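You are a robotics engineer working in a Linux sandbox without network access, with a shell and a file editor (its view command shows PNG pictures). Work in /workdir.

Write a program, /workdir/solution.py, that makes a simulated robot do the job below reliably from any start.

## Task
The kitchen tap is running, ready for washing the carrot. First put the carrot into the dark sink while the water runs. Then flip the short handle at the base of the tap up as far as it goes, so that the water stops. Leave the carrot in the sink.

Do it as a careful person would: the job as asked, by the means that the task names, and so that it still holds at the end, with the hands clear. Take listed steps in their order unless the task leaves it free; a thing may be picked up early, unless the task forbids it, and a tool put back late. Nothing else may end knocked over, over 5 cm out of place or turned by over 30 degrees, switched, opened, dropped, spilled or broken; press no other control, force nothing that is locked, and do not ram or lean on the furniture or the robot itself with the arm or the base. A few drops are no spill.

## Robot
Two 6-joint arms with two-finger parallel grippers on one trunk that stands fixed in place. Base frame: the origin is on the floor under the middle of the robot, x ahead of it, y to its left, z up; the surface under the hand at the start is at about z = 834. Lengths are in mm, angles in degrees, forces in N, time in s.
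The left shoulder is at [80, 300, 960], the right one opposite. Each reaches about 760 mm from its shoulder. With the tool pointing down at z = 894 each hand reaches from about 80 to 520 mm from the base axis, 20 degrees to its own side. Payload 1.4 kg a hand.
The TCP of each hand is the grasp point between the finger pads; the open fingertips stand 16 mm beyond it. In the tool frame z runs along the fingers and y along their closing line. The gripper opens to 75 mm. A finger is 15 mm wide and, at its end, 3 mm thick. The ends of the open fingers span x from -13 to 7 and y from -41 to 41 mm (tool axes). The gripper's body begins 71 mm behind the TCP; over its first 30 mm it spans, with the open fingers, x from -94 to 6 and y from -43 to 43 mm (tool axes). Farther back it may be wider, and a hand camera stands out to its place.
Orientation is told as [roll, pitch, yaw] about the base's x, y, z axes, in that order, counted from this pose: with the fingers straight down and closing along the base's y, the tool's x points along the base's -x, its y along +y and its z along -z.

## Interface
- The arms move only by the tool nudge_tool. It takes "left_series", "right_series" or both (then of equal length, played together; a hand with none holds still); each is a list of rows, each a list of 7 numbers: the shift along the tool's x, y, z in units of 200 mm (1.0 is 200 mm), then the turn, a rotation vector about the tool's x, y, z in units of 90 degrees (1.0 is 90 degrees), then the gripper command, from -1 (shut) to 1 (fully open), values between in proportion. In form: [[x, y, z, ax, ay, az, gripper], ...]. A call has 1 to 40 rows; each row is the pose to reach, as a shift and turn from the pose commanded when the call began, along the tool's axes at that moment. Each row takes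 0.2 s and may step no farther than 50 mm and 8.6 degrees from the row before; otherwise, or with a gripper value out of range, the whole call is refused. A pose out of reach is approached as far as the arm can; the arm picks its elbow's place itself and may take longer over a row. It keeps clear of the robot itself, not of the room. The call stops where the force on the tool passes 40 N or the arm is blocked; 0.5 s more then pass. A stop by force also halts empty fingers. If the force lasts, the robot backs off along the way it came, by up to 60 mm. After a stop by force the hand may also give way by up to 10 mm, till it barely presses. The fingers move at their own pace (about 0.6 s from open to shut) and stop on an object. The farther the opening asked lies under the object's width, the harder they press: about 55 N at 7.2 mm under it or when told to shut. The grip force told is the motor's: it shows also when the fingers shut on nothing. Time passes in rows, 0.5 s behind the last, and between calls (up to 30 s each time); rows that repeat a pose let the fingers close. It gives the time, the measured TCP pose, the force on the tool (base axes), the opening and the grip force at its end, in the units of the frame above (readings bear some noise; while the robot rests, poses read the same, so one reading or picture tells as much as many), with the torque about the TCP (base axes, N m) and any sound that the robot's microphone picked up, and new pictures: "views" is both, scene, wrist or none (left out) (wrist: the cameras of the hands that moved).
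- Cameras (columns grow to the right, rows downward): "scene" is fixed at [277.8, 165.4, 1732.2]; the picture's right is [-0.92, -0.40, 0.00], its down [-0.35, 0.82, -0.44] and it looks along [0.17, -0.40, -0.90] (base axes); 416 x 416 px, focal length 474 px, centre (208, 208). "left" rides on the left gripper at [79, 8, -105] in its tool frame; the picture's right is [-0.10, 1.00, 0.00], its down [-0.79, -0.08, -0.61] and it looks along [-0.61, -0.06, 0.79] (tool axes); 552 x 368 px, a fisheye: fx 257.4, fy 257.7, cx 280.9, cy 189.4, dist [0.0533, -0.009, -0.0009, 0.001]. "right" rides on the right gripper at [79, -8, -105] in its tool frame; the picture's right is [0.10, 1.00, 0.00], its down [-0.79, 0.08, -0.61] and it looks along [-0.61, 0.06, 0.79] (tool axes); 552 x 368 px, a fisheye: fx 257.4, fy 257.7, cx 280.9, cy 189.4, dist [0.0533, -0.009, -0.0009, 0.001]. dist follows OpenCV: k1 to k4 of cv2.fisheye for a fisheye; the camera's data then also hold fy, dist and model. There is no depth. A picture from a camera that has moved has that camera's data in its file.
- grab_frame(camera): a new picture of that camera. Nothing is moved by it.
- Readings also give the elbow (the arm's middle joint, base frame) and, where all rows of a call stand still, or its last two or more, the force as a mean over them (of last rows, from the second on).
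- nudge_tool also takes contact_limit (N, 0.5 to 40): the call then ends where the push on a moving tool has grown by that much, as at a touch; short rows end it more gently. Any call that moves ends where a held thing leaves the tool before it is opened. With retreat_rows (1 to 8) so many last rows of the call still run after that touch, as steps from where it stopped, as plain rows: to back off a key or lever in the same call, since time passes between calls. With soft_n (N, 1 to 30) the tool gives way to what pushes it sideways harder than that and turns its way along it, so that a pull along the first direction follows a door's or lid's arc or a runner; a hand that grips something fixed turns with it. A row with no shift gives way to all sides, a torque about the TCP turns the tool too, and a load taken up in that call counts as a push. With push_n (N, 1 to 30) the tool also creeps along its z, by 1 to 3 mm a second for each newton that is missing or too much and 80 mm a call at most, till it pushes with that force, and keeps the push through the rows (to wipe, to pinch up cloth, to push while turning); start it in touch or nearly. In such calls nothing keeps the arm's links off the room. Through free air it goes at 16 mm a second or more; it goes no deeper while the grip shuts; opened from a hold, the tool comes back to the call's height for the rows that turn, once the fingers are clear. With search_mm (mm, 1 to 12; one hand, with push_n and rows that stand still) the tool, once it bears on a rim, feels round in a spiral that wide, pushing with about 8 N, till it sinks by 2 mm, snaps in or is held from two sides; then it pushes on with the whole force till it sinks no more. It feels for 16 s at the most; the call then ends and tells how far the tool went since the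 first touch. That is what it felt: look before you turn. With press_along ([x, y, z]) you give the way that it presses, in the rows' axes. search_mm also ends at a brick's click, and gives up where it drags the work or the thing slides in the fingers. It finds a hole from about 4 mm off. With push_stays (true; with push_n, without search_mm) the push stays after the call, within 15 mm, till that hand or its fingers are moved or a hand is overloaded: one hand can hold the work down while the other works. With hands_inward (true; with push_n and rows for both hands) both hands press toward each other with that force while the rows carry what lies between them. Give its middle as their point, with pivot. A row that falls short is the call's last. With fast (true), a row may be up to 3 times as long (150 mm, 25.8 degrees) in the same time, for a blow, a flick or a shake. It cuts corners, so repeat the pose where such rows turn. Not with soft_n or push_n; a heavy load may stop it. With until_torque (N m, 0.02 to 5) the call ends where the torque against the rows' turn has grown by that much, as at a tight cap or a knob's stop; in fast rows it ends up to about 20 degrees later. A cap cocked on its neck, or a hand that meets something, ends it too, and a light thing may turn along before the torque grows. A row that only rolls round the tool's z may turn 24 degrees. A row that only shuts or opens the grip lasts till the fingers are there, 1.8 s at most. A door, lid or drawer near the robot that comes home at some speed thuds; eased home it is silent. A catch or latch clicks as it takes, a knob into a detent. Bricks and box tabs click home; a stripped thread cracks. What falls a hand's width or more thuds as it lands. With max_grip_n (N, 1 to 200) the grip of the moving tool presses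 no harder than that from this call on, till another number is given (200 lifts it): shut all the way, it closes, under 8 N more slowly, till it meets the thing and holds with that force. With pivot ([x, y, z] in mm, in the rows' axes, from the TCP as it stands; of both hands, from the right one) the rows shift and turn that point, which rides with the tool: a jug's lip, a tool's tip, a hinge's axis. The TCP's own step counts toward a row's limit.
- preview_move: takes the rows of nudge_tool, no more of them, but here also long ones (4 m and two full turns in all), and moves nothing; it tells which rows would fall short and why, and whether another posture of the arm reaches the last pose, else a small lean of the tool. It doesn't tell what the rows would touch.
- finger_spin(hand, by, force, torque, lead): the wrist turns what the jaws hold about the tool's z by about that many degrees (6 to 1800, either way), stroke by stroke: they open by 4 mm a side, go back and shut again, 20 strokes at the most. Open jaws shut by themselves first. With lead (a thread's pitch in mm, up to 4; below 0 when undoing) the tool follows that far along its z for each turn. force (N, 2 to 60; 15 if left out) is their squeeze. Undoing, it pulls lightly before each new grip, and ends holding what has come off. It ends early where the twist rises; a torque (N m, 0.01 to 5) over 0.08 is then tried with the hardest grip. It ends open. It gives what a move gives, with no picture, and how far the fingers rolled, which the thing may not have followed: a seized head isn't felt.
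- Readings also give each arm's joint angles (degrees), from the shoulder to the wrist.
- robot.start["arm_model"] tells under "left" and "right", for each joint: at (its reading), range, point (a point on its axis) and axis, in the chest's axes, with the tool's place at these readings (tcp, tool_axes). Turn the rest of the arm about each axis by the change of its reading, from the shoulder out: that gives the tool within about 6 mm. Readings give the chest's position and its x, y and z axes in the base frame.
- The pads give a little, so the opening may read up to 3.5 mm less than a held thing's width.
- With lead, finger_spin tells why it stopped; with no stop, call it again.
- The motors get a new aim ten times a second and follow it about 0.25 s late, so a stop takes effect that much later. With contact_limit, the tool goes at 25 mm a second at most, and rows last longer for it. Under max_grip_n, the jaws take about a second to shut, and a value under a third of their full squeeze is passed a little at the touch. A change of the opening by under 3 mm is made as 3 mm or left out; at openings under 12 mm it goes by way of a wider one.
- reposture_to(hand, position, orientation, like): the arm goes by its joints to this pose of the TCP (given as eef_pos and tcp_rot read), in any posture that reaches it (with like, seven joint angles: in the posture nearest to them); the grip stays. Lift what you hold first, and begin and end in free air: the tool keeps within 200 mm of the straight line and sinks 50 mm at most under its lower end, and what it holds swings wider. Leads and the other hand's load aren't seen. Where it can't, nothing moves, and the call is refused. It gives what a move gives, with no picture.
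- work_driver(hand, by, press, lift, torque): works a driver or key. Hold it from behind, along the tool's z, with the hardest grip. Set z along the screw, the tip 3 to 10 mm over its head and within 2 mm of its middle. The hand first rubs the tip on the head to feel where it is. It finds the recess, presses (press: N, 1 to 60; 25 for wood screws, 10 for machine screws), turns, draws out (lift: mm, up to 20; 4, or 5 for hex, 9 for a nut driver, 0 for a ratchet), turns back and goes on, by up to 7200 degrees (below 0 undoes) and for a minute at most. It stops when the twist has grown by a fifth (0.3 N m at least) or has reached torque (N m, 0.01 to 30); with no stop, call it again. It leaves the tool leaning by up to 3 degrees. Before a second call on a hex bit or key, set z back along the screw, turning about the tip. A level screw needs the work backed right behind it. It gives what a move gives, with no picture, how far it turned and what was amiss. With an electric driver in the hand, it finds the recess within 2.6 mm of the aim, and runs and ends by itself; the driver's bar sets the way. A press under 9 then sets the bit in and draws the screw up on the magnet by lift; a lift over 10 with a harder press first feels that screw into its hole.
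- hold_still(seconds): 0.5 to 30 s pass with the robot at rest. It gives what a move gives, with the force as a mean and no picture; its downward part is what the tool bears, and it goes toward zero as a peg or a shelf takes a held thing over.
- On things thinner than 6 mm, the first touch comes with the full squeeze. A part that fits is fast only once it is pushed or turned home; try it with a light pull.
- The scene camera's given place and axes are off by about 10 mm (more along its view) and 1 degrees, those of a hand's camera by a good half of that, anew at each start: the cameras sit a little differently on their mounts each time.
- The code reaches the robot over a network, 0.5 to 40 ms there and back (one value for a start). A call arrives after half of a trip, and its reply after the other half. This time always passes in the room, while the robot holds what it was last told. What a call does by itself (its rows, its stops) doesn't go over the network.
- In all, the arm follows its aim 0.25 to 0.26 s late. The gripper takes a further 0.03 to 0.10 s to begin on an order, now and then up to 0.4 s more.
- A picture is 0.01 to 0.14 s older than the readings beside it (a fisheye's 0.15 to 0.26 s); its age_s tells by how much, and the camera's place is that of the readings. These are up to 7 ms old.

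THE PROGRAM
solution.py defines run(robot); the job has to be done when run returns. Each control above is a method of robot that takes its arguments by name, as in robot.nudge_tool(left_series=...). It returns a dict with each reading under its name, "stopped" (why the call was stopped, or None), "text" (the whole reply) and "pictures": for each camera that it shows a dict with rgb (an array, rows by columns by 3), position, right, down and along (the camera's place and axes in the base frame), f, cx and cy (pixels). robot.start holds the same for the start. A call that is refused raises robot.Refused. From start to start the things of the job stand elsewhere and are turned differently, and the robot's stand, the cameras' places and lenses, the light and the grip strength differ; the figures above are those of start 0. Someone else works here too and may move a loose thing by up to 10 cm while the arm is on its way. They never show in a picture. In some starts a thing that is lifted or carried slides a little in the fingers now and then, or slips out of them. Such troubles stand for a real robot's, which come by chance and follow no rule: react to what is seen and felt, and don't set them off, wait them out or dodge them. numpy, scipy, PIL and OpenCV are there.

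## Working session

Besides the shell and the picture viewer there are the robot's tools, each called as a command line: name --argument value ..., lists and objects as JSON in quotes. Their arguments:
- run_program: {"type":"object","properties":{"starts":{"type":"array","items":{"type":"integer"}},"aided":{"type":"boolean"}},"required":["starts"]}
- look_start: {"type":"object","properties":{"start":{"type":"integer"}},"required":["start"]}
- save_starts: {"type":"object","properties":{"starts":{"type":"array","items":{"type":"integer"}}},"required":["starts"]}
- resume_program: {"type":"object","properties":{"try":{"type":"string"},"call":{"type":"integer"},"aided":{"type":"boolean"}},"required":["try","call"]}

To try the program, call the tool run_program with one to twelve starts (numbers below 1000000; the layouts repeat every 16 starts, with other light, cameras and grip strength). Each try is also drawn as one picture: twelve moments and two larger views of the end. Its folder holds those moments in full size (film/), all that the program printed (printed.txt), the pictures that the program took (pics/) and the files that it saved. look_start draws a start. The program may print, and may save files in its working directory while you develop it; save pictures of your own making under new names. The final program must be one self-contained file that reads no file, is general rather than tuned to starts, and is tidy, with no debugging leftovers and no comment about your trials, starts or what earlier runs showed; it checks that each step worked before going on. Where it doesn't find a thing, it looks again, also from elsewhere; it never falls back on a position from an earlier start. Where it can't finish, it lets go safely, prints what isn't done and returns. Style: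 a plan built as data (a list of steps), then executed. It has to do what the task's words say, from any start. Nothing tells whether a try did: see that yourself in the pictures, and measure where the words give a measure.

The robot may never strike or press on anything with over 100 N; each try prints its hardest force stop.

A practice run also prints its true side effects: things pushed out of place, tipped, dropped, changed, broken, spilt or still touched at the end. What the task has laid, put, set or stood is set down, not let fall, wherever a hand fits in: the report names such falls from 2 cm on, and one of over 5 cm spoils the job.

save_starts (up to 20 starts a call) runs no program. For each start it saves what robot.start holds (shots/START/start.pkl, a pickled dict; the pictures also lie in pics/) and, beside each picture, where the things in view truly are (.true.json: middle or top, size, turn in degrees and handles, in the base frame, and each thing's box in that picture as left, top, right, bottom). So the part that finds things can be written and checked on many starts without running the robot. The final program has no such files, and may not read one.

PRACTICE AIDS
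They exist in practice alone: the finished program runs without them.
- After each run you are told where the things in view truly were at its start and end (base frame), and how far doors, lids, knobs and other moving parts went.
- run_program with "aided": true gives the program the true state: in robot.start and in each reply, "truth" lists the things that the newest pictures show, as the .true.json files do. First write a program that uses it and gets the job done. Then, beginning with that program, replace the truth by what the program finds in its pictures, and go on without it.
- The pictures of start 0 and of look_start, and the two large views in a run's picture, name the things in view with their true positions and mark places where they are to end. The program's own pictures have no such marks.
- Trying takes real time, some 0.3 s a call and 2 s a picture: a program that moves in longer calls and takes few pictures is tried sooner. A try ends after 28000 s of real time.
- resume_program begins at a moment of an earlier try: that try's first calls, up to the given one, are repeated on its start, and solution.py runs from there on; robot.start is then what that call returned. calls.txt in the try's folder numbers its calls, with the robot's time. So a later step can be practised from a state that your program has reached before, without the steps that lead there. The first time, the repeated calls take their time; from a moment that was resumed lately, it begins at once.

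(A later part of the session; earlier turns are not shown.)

run_program --starts '[2000,2002,2003,2004,2005,2008,2010,2011,2014,2015,2017,2023]'

```text
start 2000: the program ran to its end; ended at 122 s after 69 calls; force stops 0; side effects: none; picture: runs/017_start2000/film.png
truly, at the start (base frame, mm): carrot middle [456.0, -312.0, 850.0], turned 162.0 degrees; sink top [524.0, -32.0, 661.0], turned -90.0 degrees; kitchen tap lever middle [672.0, -82.0, 883.0], turned to 35.0 degrees (shut 0.0, open 35.0); laundry soap bottle middle [465.0, 308.0, 916.0], turned -80.0 degrees; air freshener pot middle [485.0, 420.0, 990.0], turned -90.0 degrees; sink plug middle [600.0, -200.0, 676.0], turned -90.0 degrees; pothos plant middle [590.0, 438.0, 1116.0], turned -90.0 degrees; kitchen tap spout middle [648.0, -107.0, 1072.0], turned to 0.0 degrees (shut 0.0, open -45.0)
truly, at the end (base frame, mm): carrot middle [471.0, 47.0, 677.0], turned -82.0 degrees; sink top [524.0, -32.0, 661.0], turned -90.0 degrees; kitchen tap lever middle [678.0, -77.0, 903.0], turned to 0.0 degrees (shut 0.0, open 35.0); laundry soap bottle middle [465.0, 308.0, 916.0], turned -80.0 degrees; air freshener pot middle [485.0, 420.0, 990.0], turned -90.0 degrees; pothos plant middle [590.0, 438.0, 1116.0], turned -90.0 degrees
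truly, parts that move: kitchen tap lever turns from 0 (shut) to 35 (open) degrees: 35 at the start, -0 to 35 on the way, 0 at the end; kitchen tap spout turns from 0 (shut) to -45 (open) degrees: 0 at the start, 0 to 0 on the way, 0 at the end; right sink cabinet door turns from 0 (shut) to 90 (open) degrees: 0 at the start, 0 to 0 on the way, 0 at the end; left sink cabinet door turns from 0 (shut) to 90 (open) degrees: 0 at the start, 0 to 0 on the way, 0 at the end
The carrot lies in the sink and the tap is shut.

start 2002: the program ran to its end; ended at 174 s after 100 calls; force stops 0; side effects: none; picture: runs/017_start2002/film.png
truly, at the start (base frame, mm): carrot middle [402.0, -237.0, 850.0], turned -36.0 degrees; sink top [574.0, 118.0, 661.0], turned -90.0 degrees; kitchen tap lever middle [722.0, 68.0, 883.0], turned to 35.0 degrees (shut 0.0, open 35.0); laundry soap bottle middle [515.0, 458.0, 916.0], turned -80.0 degrees; air freshener pot middle [535.0, 570.0, 990.0], turned -90.0 degrees; sink plug middle [650.0, -50.0, 676.0], turned -90.0 degrees; middle fridge door middle [359.0, -604.0, 834.0], turned to 0.0 degrees (shut 0.0, open 92.0); pothos plant middle [640.0, 588.0, 1116.0], turned -90.0 degrees; kitchen tap spout middle [698.0, 43.0, 1072.0], turned to 0.0 degrees (shut 0.0, open -45.0); left sink cabinet door middle [329.0, 331.0, 448.0], turned to 0.0 degrees (shut 0.0, open 90.0)
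truly, at the end (base frame, mm): carrot middle [539.0, 24.0, 677.0], turned 100.0 degrees; sink top [574.0, 118.0, 661.0], turned -90.0 degrees; kitchen tap lever middle [728.0, 73.0, 903.0], turned to 0.0 degrees (shut 0.0, open 35.0); laundry soap bottle middle [515.0, 458.0, 916.0], turned -80.0 degrees; air freshener pot middle [535.0, 570.0, 990.0], turned -90.0 degrees; middle fridge door middle [359.0, -604.0, 834.0], turned to 0.0 degrees (shut 0.0, open 92.0)
truly, parts that move: kitchen tap lever turns from 0 (shut) to 35 (open) degrees: 35 at the start, -0 to 35 on the way, 0 at the end; middle fridge door turns from 0 (shut) to 92 (open) degrees: 0 at the start, 0 to 0 on the way, 0 at the end; kitchen tap spout turns from 0 (shut) to -45 (open) degrees: 0 at the start, 0 to 0 on the way, 0 at the end; left sink cabinet door turns from 0 (shut) to 90 (open) degrees: 0 at the start, 0 to 0 on the way, 0 at the end; right sink cabinet door turns from 0 (shut) to 90 (open) degrees: 0 at the start, 0 to 0 on the way, 0 at the end
Could not pick it up: the carrot does not sit well in the fingers.
The carrot lies in the sink and the tap is shut.

start 2003: the program ran to its end; ended at 133 s after 72 calls; force stops 0; side effects: none; picture: runs/017_start2003/film.png
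truly, at the start (base frame, mm): carrot middle [380.0, -249.0, 850.0], turned -42.0 degrees; sink top [574.0, 118.0, 661.0], turned -90.0 degrees; kitchen tap lever middle [722.0, 68.0, 883.0], turned to 35.0 degrees (shut 0.0, open 35.0); laundry soap bottle middle [515.0, 458.0, 916.0], turned -80.0 degrees; air freshener pot middle [535.0, 570.0, 990.0], turned -90.0 degrees; sink plug middle [650.0, -50.0, 676.0], turned -90.0 degrees; middle fridge door middle [359.0, -604.0, 834.0], turned to 0.0 degrees (shut 0.0, open 92.0); pothos plant middle [640.0, 588.0, 1116.0], turned -90.0 degrees; kitchen tap spout middle [698.0, 43.0, 1072.0], turned to 0.0 degrees (shut 0.0, open -45.0); left sink cabinet door middle [329.0, 331.0, 448.0], turned to 0.0 degrees (shut 0.0, open 90.0)
truly, at the end (base frame, mm): carrot middle [543.0, 73.0, 677.0], turned 102.0 degrees; sink top [574.0, 118.0, 661.0], turned -90.0 degrees; kitchen tap lever middle [728.0, 73.0, 903.0], turned to 0.0 degrees (shut 0.0, open 35.0); laundry soap bottle middle [515.0, 458.0, 916.0], turned -80.0 degrees; air freshener pot middle [535.0, 570.0, 990.0], turned -90.0 degrees; middle fridge door middle [359.0, -604.0, 834.0], turned to 0.0 degrees (shut 0.0, open 92.0)
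truly, parts that move: kitchen tap lever turns from 0 (shut) to 35 (open) degrees: 35 at the start, -0 to 35 on the way, 0 at the end; middle fridge door turns from 0 (shut) to 92 (open) degrees: 0 at the start, 0 to 0 on the way, 0 at the end; kitchen tap spout turns from 0 (shut) to -45 (open) degrees: 0 at the start, 0 to 0 on the way, 0 at the end; left sink cabinet door turns from 0 (shut) to 90 (open) degrees: 0 at the start, 0 to 0 on the way, 0 at the end; right sink cabinet door turns from 0 (shut) to 90 (open) degrees: 0 at the start, 0 to 0 on the way, 0 at the end
The carrot lies in the sink and the tap is shut.

start 2004: the program ran to its end; ended at 125 s after 70 calls; force stops 0; side effects: none; picture: runs/017_start2004/film.png
truly, at the start (base frame, mm): carrot middle [489.0, -208.0, 850.0], turned 73.0 degrees; sink top [574.0, 118.0, 661.0], turned -90.0 degrees; kitchen tap lever middle [722.0, 68.0, 883.0], turned to 35.0 degrees (shut 0.0, open 35.0); laundry soap bottle middle [515.0, 458.0, 916.0], turned -80.0 degrees; air freshener pot middle [535.0, 570.0, 990.0], turned -90.0 degrees; sink plug middle [650.0, -50.0, 676.0], turned -90.0 degrees; middle fridge door middle [359.0, -604.0, 834.0], turned to 0.0 degrees (shut 0.0, open 92.0); pothos plant middle [640.0, 588.0, 1116.0], turned -90.0 degrees; kitchen tap spout middle [698.0, 43.0, 1072.0], turned to 0.0 degrees (shut 0.0, open -45.0); left sink cabinet door middle [329.0, 331.0, 448.0], turned to 0.0 degrees (shut 0.0, open 90.0)
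truly, at the end (base frame, mm): carrot middle [529.0, 60.0, 677.0], turned -77.0 degrees; sink top [574.0, 118.0, 661.0], turned -90.0 degrees; kitchen tap lever middle [728.0, 73.0, 903.0], turned to 0.0 degrees (shut 0.0, open 35.0); laundry soap bottle middle [515.0, 458.0, 916.0], turned -80.0 degrees; air freshener pot middle [535.0, 570.0, 990.0], turned -90.0 degrees; middle fridge door middle [359.0, -604.0, 834.0], turned to 0.0 degrees (shut 0.0, open 92.0)
truly, parts that move: kitchen tap lever turns from 0 (shut) to 35 (open) degrees: 35 at the start, -0 to 35 on the way, 0 at the end; middle fridge door turns from 0 (shut) to 92 (open) degrees: 0 at the start, 0 to 0 on the way, 0 at the end; kitchen tap spout turns from 0 (shut) to -45 (open) degrees: 0 at the start, 0 to 0 on the way, 0 at the end; left sink cabinet door turns from 0 (shut) to 90 (open) degrees: 0 at the start, 0 to 0 on the way, 0 at the end; right sink cabinet door turns from 0 (shut) to 90 (open) degrees: 0 at the start, 0 to 0 on the way, 0 at the end
The carrot lies in the sink and the tap is shut.

start 2005: the program ran to its end; ended at 125 s after 71 calls; force stops 0; side effects: none; picture: runs/017_start2005/film.png
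truly, at the start (base frame, mm): carrot middle [373.0, -234.0, 850.0], turned -33.0 degrees; sink top [524.0, 68.0, 661.0], turned -90.0 degrees; kitchen tap lever middle [672.0, 18.0, 883.0], turned to 35.0 degrees (shut 0.0, open 35.0); laundry soap bottle middle [465.0, 408.0, 916.0], turned -80.0 degrees; air freshener pot middle [485.0, 520.0, 990.0], turned -90.0 degrees; middle fridge door middle [309.0, -654.0, 834.0], turned to 0.0 degrees (shut 0.0, open 92.0); pothos plant middle [590.0, 538.0, 1116.0], turned -90.0 degrees; sink plug middle [600.0, -100.0, 676.0], turned -90.0 degrees; kitchen tap spout middle [648.0, -7.0, 1072.0], turned to 0.0 degrees (shut 0.0, open -45.0)
truly, at the end (base frame, mm): carrot middle [507.0, 39.0, 677.0], turned -60.0 degrees; sink top [524.0, 68.0, 661.0], turned -90.0 degrees; kitchen tap lever middle [678.0, 23.0, 903.0], turned to 0.0 degrees (shut 0.0, open 35.0); laundry soap bottle middle [465.0, 408.0, 916.0], turned -80.0 degrees; air freshener pot middle [485.0, 520.0, 990.0], turned -90.0 degrees; middle fridge door middle [309.0, -654.0, 834.0], turned to 0.0 degrees (shut 0.0, open 92.0)
truly, parts that move: kitchen tap lever turns from 0 (shut) to 35 (open) degrees: 35 at the start, 0 to 35 on the way, 0 at the end; middle fridge door turns from 0 (shut) to 92 (open) degrees: 0 at the start, 0 to 0 on the way, 0 at the end; kitchen tap spout turns from 0 (shut) to -45 (open) degrees: 0 at the start, 0 to 0 on the way, 0 at the end; chiller drawer slides from 0 (shut) to 271 (open) mm: 0 at the start, 0 to 0 on the way, 0 at the end
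The carrot lies in the sink and the tap is shut.

start 2008: the program ran to its end; ended at 124 s after 71 calls; force stops 0; side effects: none; picture: runs/017_start2008/film.png
truly, at the start (base frame, mm): carrot middle [535.0, -273.0, 850.0], turned 27.0 degrees; sink top [524.0, 68.0, 661.0], turned -90.0 degrees; kitchen tap lever middle [672.0, 18.0, 883.0], turned to 35.0 degrees (shut 0.0, open 35.0); laundry soap bottle middle [465.0, 408.0, 916.0], turned -80.0 degrees; air freshener pot middle [485.0, 520.0, 990.0], turned -90.0 degrees; pothos plant middle [590.0, 538.0, 1116.0], turned -90.0 degrees; middle fridge door middle [309.0, -654.0, 834.0], turned to 0.0 degrees (shut 0.0, open 92.0); sink plug middle [600.0, -100.0, 676.0], turned -90.0 degrees; kitchen tap spout middle [648.0, -7.0, 1072.0], turned to 0.0 degrees (shut 0.0, open -45.0)
truly, at the end (base frame, mm): carrot middle [465.0, -6.0, 677.0], turned -80.0 degrees; sink top [524.0, 68.0, 661.0], turned -90.0 degrees; kitchen tap lever middle [678.0, 23.0, 903.0], turned to 0.0 degrees (shut 0.0, open 35.0); laundry soap bottle middle [465.0, 408.0, 916.0], turned -80.0 degrees; air freshener pot middle [485.0, 520.0, 990.0], turned -90.0 degrees; middle fridge door middle [309.0, -654.0, 834.0], turned to 0.0 degrees (shut 0.0, open 92.0)
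truly, parts that move: kitchen tap lever turns from 0 (shut) to 35 (open) degrees: 35 at the start, -0 to 35 on the way, 0 at the end; middle fridge door turns from 0 (shut) to 92 (open) degrees: 0 at the start, 0 to 0 on the way, 0 at the end; kitchen tap spout turns from 0 (shut) to -45 (open) degrees: 0 at the start, 0 to 0 on the way, -0 at the end; right sink cabinet door turns from 0 (shut) to 90 (open) degrees: 0 at the start, 0 to 0 on the way, 0 at the end; left sink cabinet door turns from 0 (shut) to 90 (open) degrees: 0 at the start, 0 to 0 on the way, 0 at the end
The carrot lies in the sink and the tap is shut.

start 2010: the program ran to its end; ended at 139 s after 84 calls; force stops 0; side effects: none; picture: runs/017_start2010/film.png
truly, at the start (base frame, mm): carrot middle [461.0, -332.0, 850.0], turned 156.0 degrees; sink top [524.0, 18.0, 661.0], turned -90.0 degrees; kitchen tap lever middle [672.0, -32.0, 883.0], turned to 35.0 degrees (shut 0.0, open 35.0); laundry soap bottle middle [465.0, 358.0, 916.0], turned -80.0 degrees; air freshener pot middle [485.0, 470.0, 990.0], turned -90.0 degrees; sink plug middle [600.0, -150.0, 676.0], turned -90.0 degrees; pothos plant middle [590.0, 488.0, 1116.0], turned -90.0 degrees; kitchen tap spout middle [648.0, -57.0, 1072.0], turned to 0.0 degrees (shut 0.0, open -45.0); middle fridge door middle [309.0, -704.0, 834.0], turned to 0.0 degrees (shut 0.0, open 92.0); chiller drawer middle [493.0, -689.0, 750.0], slid to 0.0 (shut 0.0, open 271.0); left sink cabinet door middle [279.0, 231.0, 448.0], turned to 0.0 degrees (shut 0.0, open 90.0)
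truly, at the end (base frame, mm): carrot middle [476.0, 22.0, 677.0], turned -91.0 degrees; sink top [524.0, 18.0, 661.0], turned -90.0 degrees; kitchen tap lever middle [672.0, -32.0, 883.0], turned to 35.0 degrees (shut 0.0, open 35.0); laundry soap bottle middle [465.0, 358.0, 916.0], turned -80.0 degrees; air freshener pot middle [485.0, 470.0, 990.0], turned -90.0 degrees; pothos plant middle [590.0, 488.0, 1116.0], turned -90.0 degrees
truly, parts that move: kitchen tap lever turns from 0 (shut) to 35 (open) degrees: 35 at the start, 35 to 35 on the way, 35 at the end; kitchen tap spout turns from 0 (shut) to -45 (open) degrees: 0 at the start, 0 to 0 on the way, 0 at the end; middle fridge door turns from 0 (shut) to 92 (open) degrees: 0 at the start, 0 to 0 on the way, 0 at the end; chiller drawer slides from 0 (shut) to 271 (open) mm: 0 at the start, 0 to 0 on the way, 0 at the end; left sink cabinet door turns from 0 (shut) to 90 (open) degrees: 0 at the start, 0 to 0 on the way, 0 at the end; right sink cabinet door turns from 0 (shut) to 90 (open) degrees: 0 at the start, 0 to 0 on the way, 0 at the end
Could not calibrate the left camera: the left camera does not show its fingers clearly.
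Could not calibrate the left camera: the left camera does not show its fingers clearly.
Could not calibrate the left camera: the left camera does not show its fingers clearly.
Could not calibrate the left camera: the left camera does not show its fingers clearly.
Could not calibrate the left camera: the left camera does not show its fingers clearly.
Giving up. Not done: calibrate the left camera, look at the tap, reach under the lever, lift the lever, see the water stopped, draw the left arm back again.

start 2011: the program ran to its end; ended at 123 s after 70 calls; force stops 0; side effects: none; picture: runs/017_start2011/film.png
truly, at the start (base frame, mm): carrot middle [447.0, -224.0, 850.0], turned 151.0 degrees; sink top [574.0, 118.0, 661.0], turned -90.0 degrees; kitchen tap lever middle [722.0, 68.0, 883.0], turned to 35.0 degrees (shut 0.0, open 35.0); laundry soap bottle middle [515.0, 458.0, 916.0], turned -80.0 degrees; air freshener pot middle [535.0, 570.0, 990.0], turned -90.0 degrees; sink plug middle [650.0, -50.0, 676.0], turned -90.0 degrees; middle fridge door middle [359.0, -604.0, 834.0], turned to 0.0 degrees (shut 0.0, open 92.0); pothos plant middle [640.0, 588.0, 1116.0], turned -90.0 degrees; kitchen tap spout middle [698.0, 43.0, 1072.0], turned to 0.0 degrees (shut 0.0, open -45.0); left sink cabinet door middle [329.0, 331.0, 448.0], turned to 0.0 degrees (shut 0.0, open 90.0)
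truly, at the end (base frame, mm): carrot middle [547.0, -6.0, 677.0], turned 106.0 degrees; sink top [574.0, 118.0, 661.0], turned -90.0 degrees; kitchen tap lever middle [728.0, 73.0, 903.0], turned to 0.0 degrees (shut 0.0, open 35.0); laundry soap bottle middle [515.0, 458.0, 916.0], turned -80.0 degrees; air freshener pot middle [535.0, 570.0, 990.0], turned -90.0 degrees; middle fridge door middle [359.0, -604.0, 834.0], turned to 0.0 degrees (shut 0.0, open 92.0)
truly, parts that move: kitchen tap lever turns from 0 (shut) to 35 (open) degrees: 35 at the start, -0 to 35 on the way, 0 at the end; middle fridge door turns from 0 (shut) to 92 (open) degrees: 0 at the start, 0 to 0 on the way, 0 at the end; kitchen tap spout turns from 0 (shut) to -45 (open) degrees: 0 at the start, 0 to 0 on the way, 0 at the end; left sink cabinet door turns from 0 (shut) to 90 (open) degrees: 0 at the start, 0 to 0 on the way, 0 at the end; right sink cabinet door turns from 0 (shut) to 90 (open) degrees: 0 at the start, 0 to 0 on the way, 0 at the end
The carrot lies in the sink and the tap is shut.

start 2014: the program ran to its end; ended at 122 s after 70 calls; force stops 0; side effects: none; picture: runs/017_start2014/film.png
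truly, at the start (base frame, mm): carrot middle [455.0, -241.0, 850.0], turned 43.0 degrees; sink top [524.0, 68.0, 661.0], turned -90.0 degrees; kitchen tap lever middle [672.0, 18.0, 883.0], turned to 35.0 degrees (shut 0.0, open 35.0); laundry soap bottle middle [465.0, 408.0, 916.0], turned -80.0 degrees; air freshener pot middle [485.0, 520.0, 990.0], turned -90.0 degrees; middle fridge door middle [309.0, -654.0, 834.0], turned to 0.0 degrees (shut 0.0, open 92.0); pothos plant middle [590.0, 538.0, 1116.0], turned -90.0 degrees; sink plug middle [600.0, -100.0, 676.0], turned -90.0 degrees; kitchen tap spout middle [648.0, -7.0, 1072.0], turned to 0.0 degrees (shut 0.0, open -45.0)
truly, at the end (base frame, mm): carrot middle [505.0, 44.0, 677.0], turned -65.0 degrees; sink top [524.0, 68.0, 661.0], turned -90.0 degrees; kitchen tap lever middle [678.0, 23.0, 903.0], turned to 0.0 degrees (shut 0.0, open 35.0); laundry soap bottle middle [465.0, 408.0, 916.0], turned -80.0 degrees; air freshener pot middle [485.0, 520.0, 990.0], turned -90.0 degrees; middle fridge door middle [309.0, -654.0, 834.0], turned to 0.0 degrees (shut 0.0, open 92.0)
truly, parts that move: kitchen tap lever turns from 0 (shut) to 35 (open) degrees: 35 at the start, -0 to 35 on the way, 0 at the end; middle fridge door turns from 0 (shut) to 92 (open) degrees: 0 at the start, 0 to 0 on the way, 0 at the end; kitchen tap spout turns from 0 (shut) to -45 (open) degrees: 0 at the start, 0 to 0 on the way, 0 at the end; right sink cabinet door turns from 0 (shut) to 90 (open) degrees: 0 at the start, 0 to 0 on the way, 0 at the end; left sink cabinet door turns from 0 (shut) to 90 (open) degrees: 0 at the start, 0 to 0 on the way, 0 at the end
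The carrot lies in the sink and the tap is shut.

start 2015: the program ran to its end; ended at 122 s after 71 calls; force stops 0; side effects: none; picture: runs/017_start2015/film.png
truly, at the start (base frame, mm): carrot middle [410.0, -219.0, 850.0], turned -20.0 degrees; sink top [574.0, 118.0, 661.0], turned -90.0 degrees; kitchen tap lever middle [722.0, 68.0, 883.0], turned to 35.0 degrees (shut 0.0, open 35.0); laundry soap bottle middle [515.0, 458.0, 916.0], turned -80.0 degrees; air freshener pot middle [535.0, 570.0, 990.0], turned -90.0 degrees; sink plug middle [650.0, -50.0, 676.0], turned -90.0 degrees; middle fridge door middle [359.0, -604.0, 834.0], turned to 0.0 degrees (shut 0.0, open 92.0); pothos plant middle [640.0, 588.0, 1116.0], turned -90.0 degrees; kitchen tap spout middle [698.0, 43.0, 1072.0], turned to 0.0 degrees (shut 0.0, open -45.0); umbrella magnet middle [328.0, -494.0, 1228.0], turned -90.0 degrees; left sink cabinet door middle [329.0, 331.0, 448.0], turned to 0.0 degrees (shut 0.0, open 90.0)
truly, at the end (base frame, mm): carrot middle [535.0, 58.0, 677.0], turned -83.0 degrees; sink top [574.0, 118.0, 661.0], turned -90.0 degrees; kitchen tap lever middle [728.0, 73.0, 903.0], turned to 0.0 degrees (shut 0.0, open 35.0); laundry soap bottle middle [515.0, 458.0, 916.0], turned -80.0 degrees; umbrella magnet middle [328.0, -494.0, 1228.0], turned -90.0 degrees; air freshener pot middle [535.0, 570.0, 990.0], turned -90.0 degrees; middle fridge door middle [359.0, -604.0, 834.0], turned to 0.0 degrees (shut 0.0, open 92.0)
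truly, parts that move: kitchen tap lever turns from 0 (shut) to 35 (open) degrees: 35 at the start, -0 to 35 on the way, 0 at the end; middle fridge door turns from 0 (shut) to 92 (open) degrees: 0 at the start, 0 to 0 on the way, 0 at the end; kitchen tap spout turns from 0 (shut) to -45 (open) degrees: 0 at the start, 0 to 0 on the way, 0 at the end; left sink cabinet door turns from 0 (shut) to 90 (open) degrees: 0 at the start, 0 to 0 on the way, 0 at the end; right sink cabinet door turns from 0 (shut) to 90 (open) degrees: 0 at the start, 0 to 0 on the way, 0 at the end
The carrot lies in the sink and the tap is shut.

start 2017: the program ran to its end; ended at 124 s after 69 calls; force stops 0; side effects: none; picture: runs/017_start2017/film.png
truly, at the start (base frame, mm): carrot middle [414.0, -204.0, 850.0], turned -122.0 degrees; sink top [574.0, 118.0, 661.0], turned -90.0 degrees; kitchen tap lever middle [722.0, 68.0, 883.0], turned to 35.0 degrees (shut 0.0, open 35.0); laundry soap bottle middle [515.0, 458.0, 916.0], turned -80.0 degrees; air freshener pot middle [535.0, 570.0, 990.0], turned -90.0 degrees; sink plug middle [650.0, -50.0, 676.0], turned -90.0 degrees; middle fridge door middle [359.0, -604.0, 834.0], turned to 0.0 degrees (shut 0.0, open 92.0); pothos plant middle [640.0, 588.0, 1116.0], turned -90.0 degrees; kitchen tap spout middle [698.0, 43.0, 1072.0], turned to 0.0 degrees (shut 0.0, open -45.0); left sink cabinet door middle [329.0, 331.0, 448.0], turned to 0.0 degrees (shut 0.0, open 90.0)
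truly, at the end (base frame, mm): carrot middle [521.0, 25.0, 677.0], turned 91.0 degrees; sink top [574.0, 118.0, 661.0], turned -90.0 degrees; kitchen tap lever middle [728.0, 73.0, 903.0], turned to 0.0 degrees (shut 0.0, open 35.0); laundry soap bottle middle [515.0, 458.0, 916.0], turned -80.0 degrees; middle fridge door middle [359.0, -604.0, 834.0], turned to 0.0 degrees (shut 0.0, open 92.0); air freshener pot middle [535.0, 570.0, 990.0], turned -90.0 degrees
truly, parts that move: kitchen tap lever turns from 0 (shut) to 35 (open) degrees: 35 at the start, -0 to 35 on the way, 0 at the end; middle fridge door turns from 0 (shut) to 92 (open) degrees: 0 at the start, 0 to 0 on the way, 0 at the end; kitchen tap spout turns from 0 (shut) to -45 (open) degrees: 0 at the start, 0 to 0 on the way, 0 at the end; left sink cabinet door turns from 0 (shut) to 90 (open) degrees: 0 at the start, 0 to 0 on the way, 0 at the end; right sink cabinet door turns from 0 (shut) to 90 (open) degrees: 0 at the start, 0 to 0 on the way, 0 at the end; chiller drawer slides from 0 (shut) to 271 (open) mm: 0 at the start, 0 to 0 on the way, 0 at the end
The carrot lies in the sink and the tap is shut.

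start 2023: the program ran to its end; ended at 125 s after 72 calls; force stops 0; side effects: none; picture: runs/017_start2023/film.png
truly, at the start (base frame, mm): carrot middle [443.0, -375.0, 850.0], turned -13.0 degrees; sink top [524.0, 18.0, 661.0], turned -90.0 degrees; kitchen tap lever middle [672.0, -32.0, 883.0], turned to 35.0 degrees (shut 0.0, open 35.0); laundry soap bottle middle [465.0, 358.0, 916.0], turned -80.0 degrees; air freshener pot middle [485.0, 470.0, 990.0], turned -90.0 degrees; sink plug middle [600.0, -150.0, 676.0], turned -90.0 degrees; pothos plant middle [590.0, 488.0, 1116.0], turned -90.0 degrees; kitchen tap spout middle [648.0, -57.0, 1072.0], turned to 0.0 degrees (shut 0.0, open -45.0); middle fridge door middle [309.0, -704.0, 834.0], turned to 0.0 degrees (shut 0.0, open 92.0); left sink cabinet door middle [279.0, 231.0, 448.0], turned to 0.0 degrees (shut 0.0, open 90.0)
truly, at the end (base frame, mm): carrot middle [525.0, -84.0, 677.0], turned 84.0 degrees; sink top [524.0, 18.0, 661.0], turned -90.0 degrees; kitchen tap lever middle [678.0, -27.0, 903.0], turned to 0.0 degrees (shut 0.0, open 35.0); laundry soap bottle middle [465.0, 358.0, 916.0], turned -80.0 degrees; air freshener pot middle [485.0, 470.0, 990.0], turned -90.0 degrees; pothos plant middle [590.0, 488.0, 1116.0], turned -90.0 degrees
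truly, parts that move: kitchen tap lever turns from 0 (shut) to 35 (open) degrees: 35 at the start, -0 to 35 on the way, 0 at the end; kitchen tap spout turns from 0 (shut) to -45 (open) degrees: 0 at the start, 0 to 0 on the way, 0 at the end; middle fridge door turns from 0 (shut) to 92 (open) degrees: 0 at the start, 0 to 0 on the way, 0 at the end; left sink cabinet door turns from 0 (shut) to 90 (open) degrees: 0 at the start, 0 to 0 on the way, 0 at the end; right sink cabinet door turns from 0 (shut) to 90 (open) degrees: 0 at the start, 0 to 0 on the way, 0 at the end
The carrot lies in the sink and the tap is shut.
```

```bash
cd /workdir && ls && wc -l src/* && cat src/00_head* src/10_geom* src/20_camera*
```

```text
an1.py
an2.py
an3.py
an4.py
an5.py
an6.py
base.py
build.py
dev
fit.py
lib.py
mont.py
pics
runs
shots
show.py
solution.py
src
start0
summ.py
t1.py
t2.py
t3.py
t4.py
t5.py
t5b.py
t6.py
t7.py
t8.py
tab.py
tab2.py
tmp
vis.py
   47 src/00_head.py
   74 src/10_geom.py
  213 src/20_camera.py
  182 src/30_find.py
   58 src/40_arm.py
   95 src/50_room.py
  244 src/60_control.py
  127 src/70_poses.py
  344 src/80_steps.py
 1384 total
"""Put the carrot into the sink, then shut the tap by lifting its lever.

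Lengths are in mm, angles in degrees. Poses are 4 x 4 matrices. The kitchen
frame has its origin on the floor under the middle of the basin, x toward the
back wall and z up; where it lies for the robot is found in the pictures.
"""
from collections import Counter, namedtuple
from functools import partial

import cv2
import numpy as np
from scipy.ndimage import map_coordinates
from scipy.spatial.transform import Rotation

X, Y, Z = np.eye(3)

# The shape of the sink unit, in the kitchen frame.
COUNTER_Z = 834.0
COUNTER_FRONT, COUNTER_END = -274.0, -419.0
BACK_WALL, FRIDGE_SIDE, FRIDGE_FRONT = 272.0, -442.0, -258.0
SINK_FRAME = (-165.0, 233.0, -248.0, 248.0)
BASIN_HALF = np.array([138.0, 217.0])
BASIN_FLOOR = 661.0
DRAIN, DRAIN_RADIUS = np.array([0.0, 0.0]), 50.0
PLUG = np.array([76.0, -168.0, 676.0])
TAP_FOOT = np.array([191.5, -6.8, 0.0])
TAP_OUT = np.array([-0.696, -0.718, 0.0])      # the way that spout and lever point
LEVER_AXIS = np.cross(Z, TAP_OUT)
LEVER_PIVOT = TAP_FOOT + 27 * TAP_OUT + 881 * Z
LEVER_LENGTH, LEVER_RADIUS = 94.5, 9.5
LEVER_REST, LEVER_TRAVEL = 3.3, 35.0           # its slope when lowest, and how far it lifts
STREAM = TAP_FOOT + 202 * TAP_OUT
NOZZLE_Z = 955.0

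# The carrot's radius along its axis, from its centre of mass toward the thick end.
CARROT_ALONG = np.array([-102.0, -82.0, -57.0, -27.0, 3.0, 41.0])
CARROT_RADIUS = np.array([2.0, 6.0, 9.0, 12.0, 14.5, 16.0])
CARROT_HEIGHT, CARROT_SLOPE = 14.3, 4.0        # of its axis, when it lies on a flat surface

FULL_OPENING = 75.0
FINGERTIP = 16.0


class Trouble(Exception):
    """A step could not be done."""


# ---------------------------------------------------------------- geometry

def unit(v):
    return v / (np.linalg.norm(v, axis=-1, keepdims=True) + 1e-12)


def turn(rotation_vector):
    return Rotation.from_rotvec(rotation_vector, degrees=True).as_matrix()


def turn_vector(matrix):
    return Rotation.from_matrix(matrix).as_rotvec(degrees=True)


def pose(rotation, position):
    rotation, position = np.asarray(rotation), np.asarray(position)
    batch = np.broadcast_shapes(rotation.shape[:-2], position.shape[:-1])
    matrix = np.zeros(batch + (4, 4))
    matrix[..., :3, :3], matrix[..., :3, 3], matrix[..., 3, 3] = rotation, position, 1
    return matrix


def inverse(matrix):
    return np.linalg.inv(matrix)


def carry(matrix, points):
    """Points (n x 3) as a pose, or each of a batch of poses, places them."""
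    return points @ np.swapaxes(matrix[..., :3, :3], -1, -2) + matrix[..., None, :3, 3]


def shifted(matrix, shift):
    return pose(matrix[..., :3, :3], matrix[..., :3, 3] + shift)


def jolt(change, centre):
    """The motion that shifts by change[:3] and turns by change[3:] about a centre."""
    rotation = turn(change[..., 3:6])
    return pose(rotation, centre - rotation @ centre + change[..., :3])


def heading(angle):
    angle = np.radians(angle)
    return np.stack([np.cos(angle), np.sin(angle), np.zeros_like(angle)], -1)


POINTING_DOWN = np.diag([-1.0, 1.0, -1.0])


def aimed(azimuth, tilt, roll=0.0):
    """Tool axes: tilted from straight down toward an azimuth, then rolled."""
    angles = np.stack(np.broadcast_arrays(azimuth, -np.asarray(tilt), roll), -1)
    return Rotation.from_euler('ZYZ', angles, degrees=True).as_matrix() @ POINTING_DOWN


def minimise(cost, guesses, spread, rounds=7, keep=30, children=16):
    """Evolves a batch of guesses; gives the best one and its cost. cost takes a batch."""
    random, spread = np.random.default_rng(0), np.asarray(spread, float)
    for scale in np.geomspace(0.5, 0.03, rounds):
        best = guesses[np.argsort(cost(guesses))[:keep]]
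        count = len(best) * children // 2
        like_the_best = random.normal(size=(count, len(best))) @ (best - best.mean(0))
        steps = np.concatenate([0.7 * like_the_best / np.sqrt(len(best)),
                                scale * spread * random.normal(size=(count, len(spread)))])
        guesses = np.concatenate([best, np.tile(best, (children, 1)) + steps])
    costs = cost(guesses)
    return guesses[np.argmin(costs)], costs.min()


def scattered(count, centre, reach):
    """Guesses spread evenly over centre +- reach."""
    return centre + np.random.default_rng(1).uniform(-1, 1, (count, len(reach))) * reach


# ---------------------------------------------------------------- pictures

class View:
    """A picture with its lens. Points and rays are in the camera's own axes."""

    def __init__(self, picture):
        self.rgb = np.asarray(picture['rgb'])
        self.height, self.width = self.rgb.shape[:2]
        self.focal = np.array([picture['f'], picture.get('fy', picture['f'])])
        self.centre = np.array([picture['cx'], picture['cy']])
        self.dist = picture['dist'] if picture.get('model') == 'fisheye' else None
        axes = np.array([picture['right'], picture['down'], picture['along']]).T
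        self.pose = pose(Rotation.from_matrix(axes).as_matrix(), picture['position'])
        self.grey = self.rgb.mean(2).astype(np.float32)
        self.clear = np.ones((self.height, self.width), np.uint8)
        if self.dist is not None:
            rows, columns = np.mgrid[:self.height, :self.width]
            self.clear[np.hypot(columns - self.centre[0], rows - self.centre[1]) > 280] = 0

    def stretch(self, angle):
        square, k = angle * angle, self.dist
        return 1 + square * (k[0] + square * (k[1] + square * (k[2] + square * k[3])))

    def project(self, points):
        if self.dist is None:
            return self.centre + self.focal * points[..., :2] / np.maximum(points[..., 2:], 1)
        aside = np.hypot(points[..., 0], points[..., 1]) + 1e-9
        angle = np.minimum(np.arctan2(aside, points[..., 2]), 1.6)
        scale = angle * self.stretch(angle) / aside
        return self.centre + self.focal * points[..., :2] * scale[..., None]

    def rays(self, pixels):
        flat = (pixels - self.centre) / self.focal
        if self.dist is None:
            return unit(np.concatenate([flat, np.ones_like(flat[..., :1])], -1))
        radius = np.linalg.norm(flat, axis=-1, keepdims=True) + 1e-9
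        angle = radius
        for _ in range(8):
            angle = radius / self.stretch(angle)
        return np.concatenate([np.sin(angle) * flat / radius, np.cos(angle)], -1)

    def shade(self, blur):
        """Brightness on a log scale, so that edges count alike in any light."""
        return np.log(cv2.GaussianBlur(self.grey, (0, 0), blur) + 20)

    def shows(self, pixels):
        """Which pixels lie in the picture and are not hidden by the camera's own hand."""
        return sample(self.clear, pixels, order=0, mode='constant') > 0

    def hide(self, points, margin):
        """Marks the convex body with these corners as blocking the view."""
        pairs = points[:, None, None] + np.linspace(0, 1, 6)[:, None] * (
            points[None, :, None] - points[:, None, None])
        hull = cv2.convexHull(np.round(self.project(pairs.reshape(-1, 3))).astype(np.int32))
        cv2.fillConvexPoly(self.clear, hull, 0)
        cv2.polylines(self.clear, [hull], True, 0, 2 * margin + 1)


def sample(image, pixels, order=1, mode='nearest'):
    return map_coordinates(image, [pixels[..., 1], pixels[..., 0]], order=order, mode=mode)


# An outline is an n x 3 x 3 array: for each point on an edge, the point itself,
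# a point beside it along the edge, and a point beside it on the darker side.

def edge(start, end, darker, count):
    start, end = np.asarray(start, float), np.asarray(end, float)
    points = start + (np.arange(count)[:, None] + 0.5) / count * (end - start)
    return np.stack([points, points + unit(end - start), points + unit(np.asarray(darker))], 1)


def rod_outline(start, end, radius, eye, count):
    """The two sides of a dark rod as they are seen from the eye."""
    axis = unit(end - start)
    to_eye = eye - start - axis * np.dot(eye - start, axis)
    inward = radius / max(np.linalg.norm(to_eye), 1.01 * radius)
    across = np.cross(axis, unit(to_eye)) * np.sqrt(1 - inward ** 2)
    normals = [inward * unit(to_eye) + side * across for side in (-1, 1)]
    return np.concatenate([edge(start + radius * n, end + radius * n, -n, count) for n in normals])


def sink_outline():
    """The dark frame against the counter, and three rims of the darker basin in it."""
    front, back, right, left = SINK_FRAME
    depth, width = BASIN_HALF
    z = COUNTER_Z + 1
    return np.concatenate([
        edge([front, right, z], [front, left, z], X, 36),
        edge([back, right, z], [back, left, z], -X, 36),
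        edge([front, right, z], [back, right, z], Y, 36),
        edge([front, left, z], [back, left, z], -Y, 36),
        edge([-depth, 30 - width, z - 1], [-depth, width - 30, z - 1], X, 20),
        edge([30 - depth, -width, z - 1], [depth - 30, -width, z - 1], Y, 12),
        edge([30 - depth, width, z - 1], [depth - 30, width, z - 1], -Y, 12)])


def counter_outline():
    z = COUNTER_Z
    return np.concatenate([
        edge([COUNTER_FRONT, COUNTER_END, z - 6], [COUNTER_FRONT, 250, z - 6], -X, 30),
        edge([COUNTER_FRONT, COUNTER_END, z], [250, COUNTER_END, z], -Y, 30)])


def lever_direction(lift):
    """Along the lever, when it is lifted by this angle from its lowest place."""
    angle = np.radians(lift + LEVER_REST)
    return TAP_OUT * np.cos(angle) + Z * np.sin(angle)


def lever_outline(lift, eye):
    along = lever_direction(lift)
    tip = LEVER_PIVOT + LEVER_LENGTH * along
    across = unit(np.cross(along, eye - tip))
    bulge = np.cross(across, along) * -np.sign(np.dot(eye - tip, along))
    rim = [tip + LEVER_RADIUS * (np.sin(a) * across + np.cos(a) * bulge) for a in (-0.7, 0, 0.7)]
    return np.concatenate([
        rod_outline(LEVER_PIVOT + 48 * along, tip - 3 * along, LEVER_RADIUS, eye, 12),
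        rod_outline(LEVER_PIVOT + 12 * along, LEVER_PIVOT + 34 * along, 15.0, eye, 6),
        edge(rim[0], rim[1], -along, 3), edge(rim[1], rim[2], -along, 3)])


def tap_outline(eye):
    return np.concatenate([
        rod_outline(TAP_FOOT + 845 * Z, TAP_FOOT + 928 * Z, 22.2, eye, 14),
        rod_outline(TAP_FOOT + 945 * Z, TAP_FOOT + 1040 * Z, 10.8, eye, 10)])


def finger_outline(opening):
    """The fingers' ends against a lighter ground, in the tool frame."""
    profile = [(14, 2.5), (2, 4.5), (-12, 7.1), (-26, 13.3), (-40, 18.6)]
    edges = []
    for side in (-1, 1):
        pad = side * opening / 2
        back = [[7, pad + side * thickness, z] for z, thickness in profile]
        edges += [edge(a, b, -side * Y, 6) for a, b in zip(back, back[1:])]
        edges.append(edge([7, pad + side * 0.6, 16], [7, pad + side * 1.8, 16], -Z, 4))
        edges.append(edge([4, pad, 15.5], [-4, pad, 14.5], side * Y, 4))
        edges.append(edge([-8, pad, 11], [-26, pad, -1], side * Y, 8))
    return np.concatenate(edges)


def hide_hand(view, mount, opening):
    to_camera, levels = inverse(mount), ((16, -7, 3), (-20, -45, 10), (-55, -94, 24))
    for side in (-1, 1):
        corners = [[x, side * (opening / 2 + y), z]
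                   for z, back, thickness in levels for y in (0, thickness) for x in (7, back)]
        view.hide(carry(to_camera, np.array(corners, float)), 4)
    body = [[x, y, z] for x in (7, -94) for y in (-62, 62) for z in (-53, -90)]
    view.hide(carry(to_camera, np.array(body, float)), 4)


def draw_outline(view, to_camera, outline):
    """Pixels of an outline, and there the unit steps toward the darker side."""
    drawn = view.project(carry(to_camera, outline.reshape(-1, 3)))
    drawn = drawn.reshape(drawn.shape[:-2] + (-1, 3, 2))
    pixels, along, inside = drawn[..., 0, :], drawn[..., 1, :], drawn[..., 2, :]
    normals = unit((along - pixels)[..., ::-1] * [1, -1])
    return pixels, normals * np.sign(np.sum(normals * (inside - pixels), -1, keepdims=True))


def contrast(view, shade, pixels, normals, step):
    """By how much the picture darkens across each edge point, from 0 to 1."""
    drop = sample(shade, pixels - step * normals) - sample(shade, pixels + step * normals)
    return np.tanh(drop / 0.6) * view.shows(pixels)


Fit = namedtuple('Fit', 'change certainty matched seen')


def search_outline(view, outline, placing, spread, widest_blur, random):
    """The rough change, within about three spreads, that lays an outline on the picture."""
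    changes = random.normal(size=(2500, len(spread))) * 1.2
    for blur in np.geomspace(widest_blur, 1.2, 7):
        pixels, normals = draw_outline(view, placing(changes * spread), outline[::2])
        scores = contrast(view, view.shade(blur), pixels, normals, 1.3 * blur).sum(1)
        best = changes[np.argsort(0.15 * np.sum(changes ** 2, 1) - scores)[:30]]
        scatter = np.cov(best.T) * 0.6 + 1e-3 * np.eye(len(spread))
        steps = random.multivariate_normal(np.zeros(len(spread)), scatter, 600)
        changes = np.concatenate([best, np.repeat(best, 20, 0) + steps])
    return changes[0] * spread


def settle_outline(view, outline, placing, spread, change):
    """Refines a change by least squares on the edges that lie close to the outline."""
    shade, ahead = view.shade(0.8), np.vstack([np.zeros(len(spread)), 1e-3 * np.diag(spread)])
    for reach in (7.0, 5.0, 4.0, 3.0, 3.0, 2.5, 2.5):
        pixels, normals = draw_outline(view, placing(change + ahead), outline)
        steps = np.arange(-reach, reach + 0.1, 0.25)
        probes = pixels[0, :, None] + steps[:, None] * normals[0, :, None]
        lighter = np.exp(sample(shade, probes - normals[0, :, None]))
        darker = np.exp(sample(shade, probes + normals[0, :, None]))
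        peak = np.argmax(lighter - darker, 1)
        strength = (lighter / darker)[np.arange(len(peak)), peak]
        seen = view.shows(pixels[0])
        found = seen & (strength > 1.15) & (np.abs(steps[peak]) < reach)
        miss = steps[peak]
        weight = found / (1 + (miss / (0.3 * reach)) ** 2) / 2.0
        slope = np.sum((pixels[1:] - pixels[0]) * normals[0], -1).T * 1e3
        normal_matrix = slope.T @ (slope * weight[:, None]) + np.eye(len(spread))
        change = change + spread * np.linalg.solve(
            normal_matrix, slope.T @ (miss * weight) - change / spread)
    return Fit(change, normal_matrix, found & (np.abs(miss) < 1.5), seen)


def fit_outline(view, outline, placing, spread):
    """placing(changes) gives the poses of the outline's frame in the camera's frame."""
    spread, random = np.asarray(spread, float), np.random.default_rng(0)
    guesses = [0 * spread] + [search_outline(view, outline, placing, spread, blur, random)
                              for blur in (9, 6, 4, 3, 2.5)]
    fits = [settle_outline(view, outline, placing, spread, guess) for guess in guesses]
    return max(fits, key=lambda fit: fit.matched.sum() - 0.4 * np.sum((fit.change / spread) ** 2))
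```

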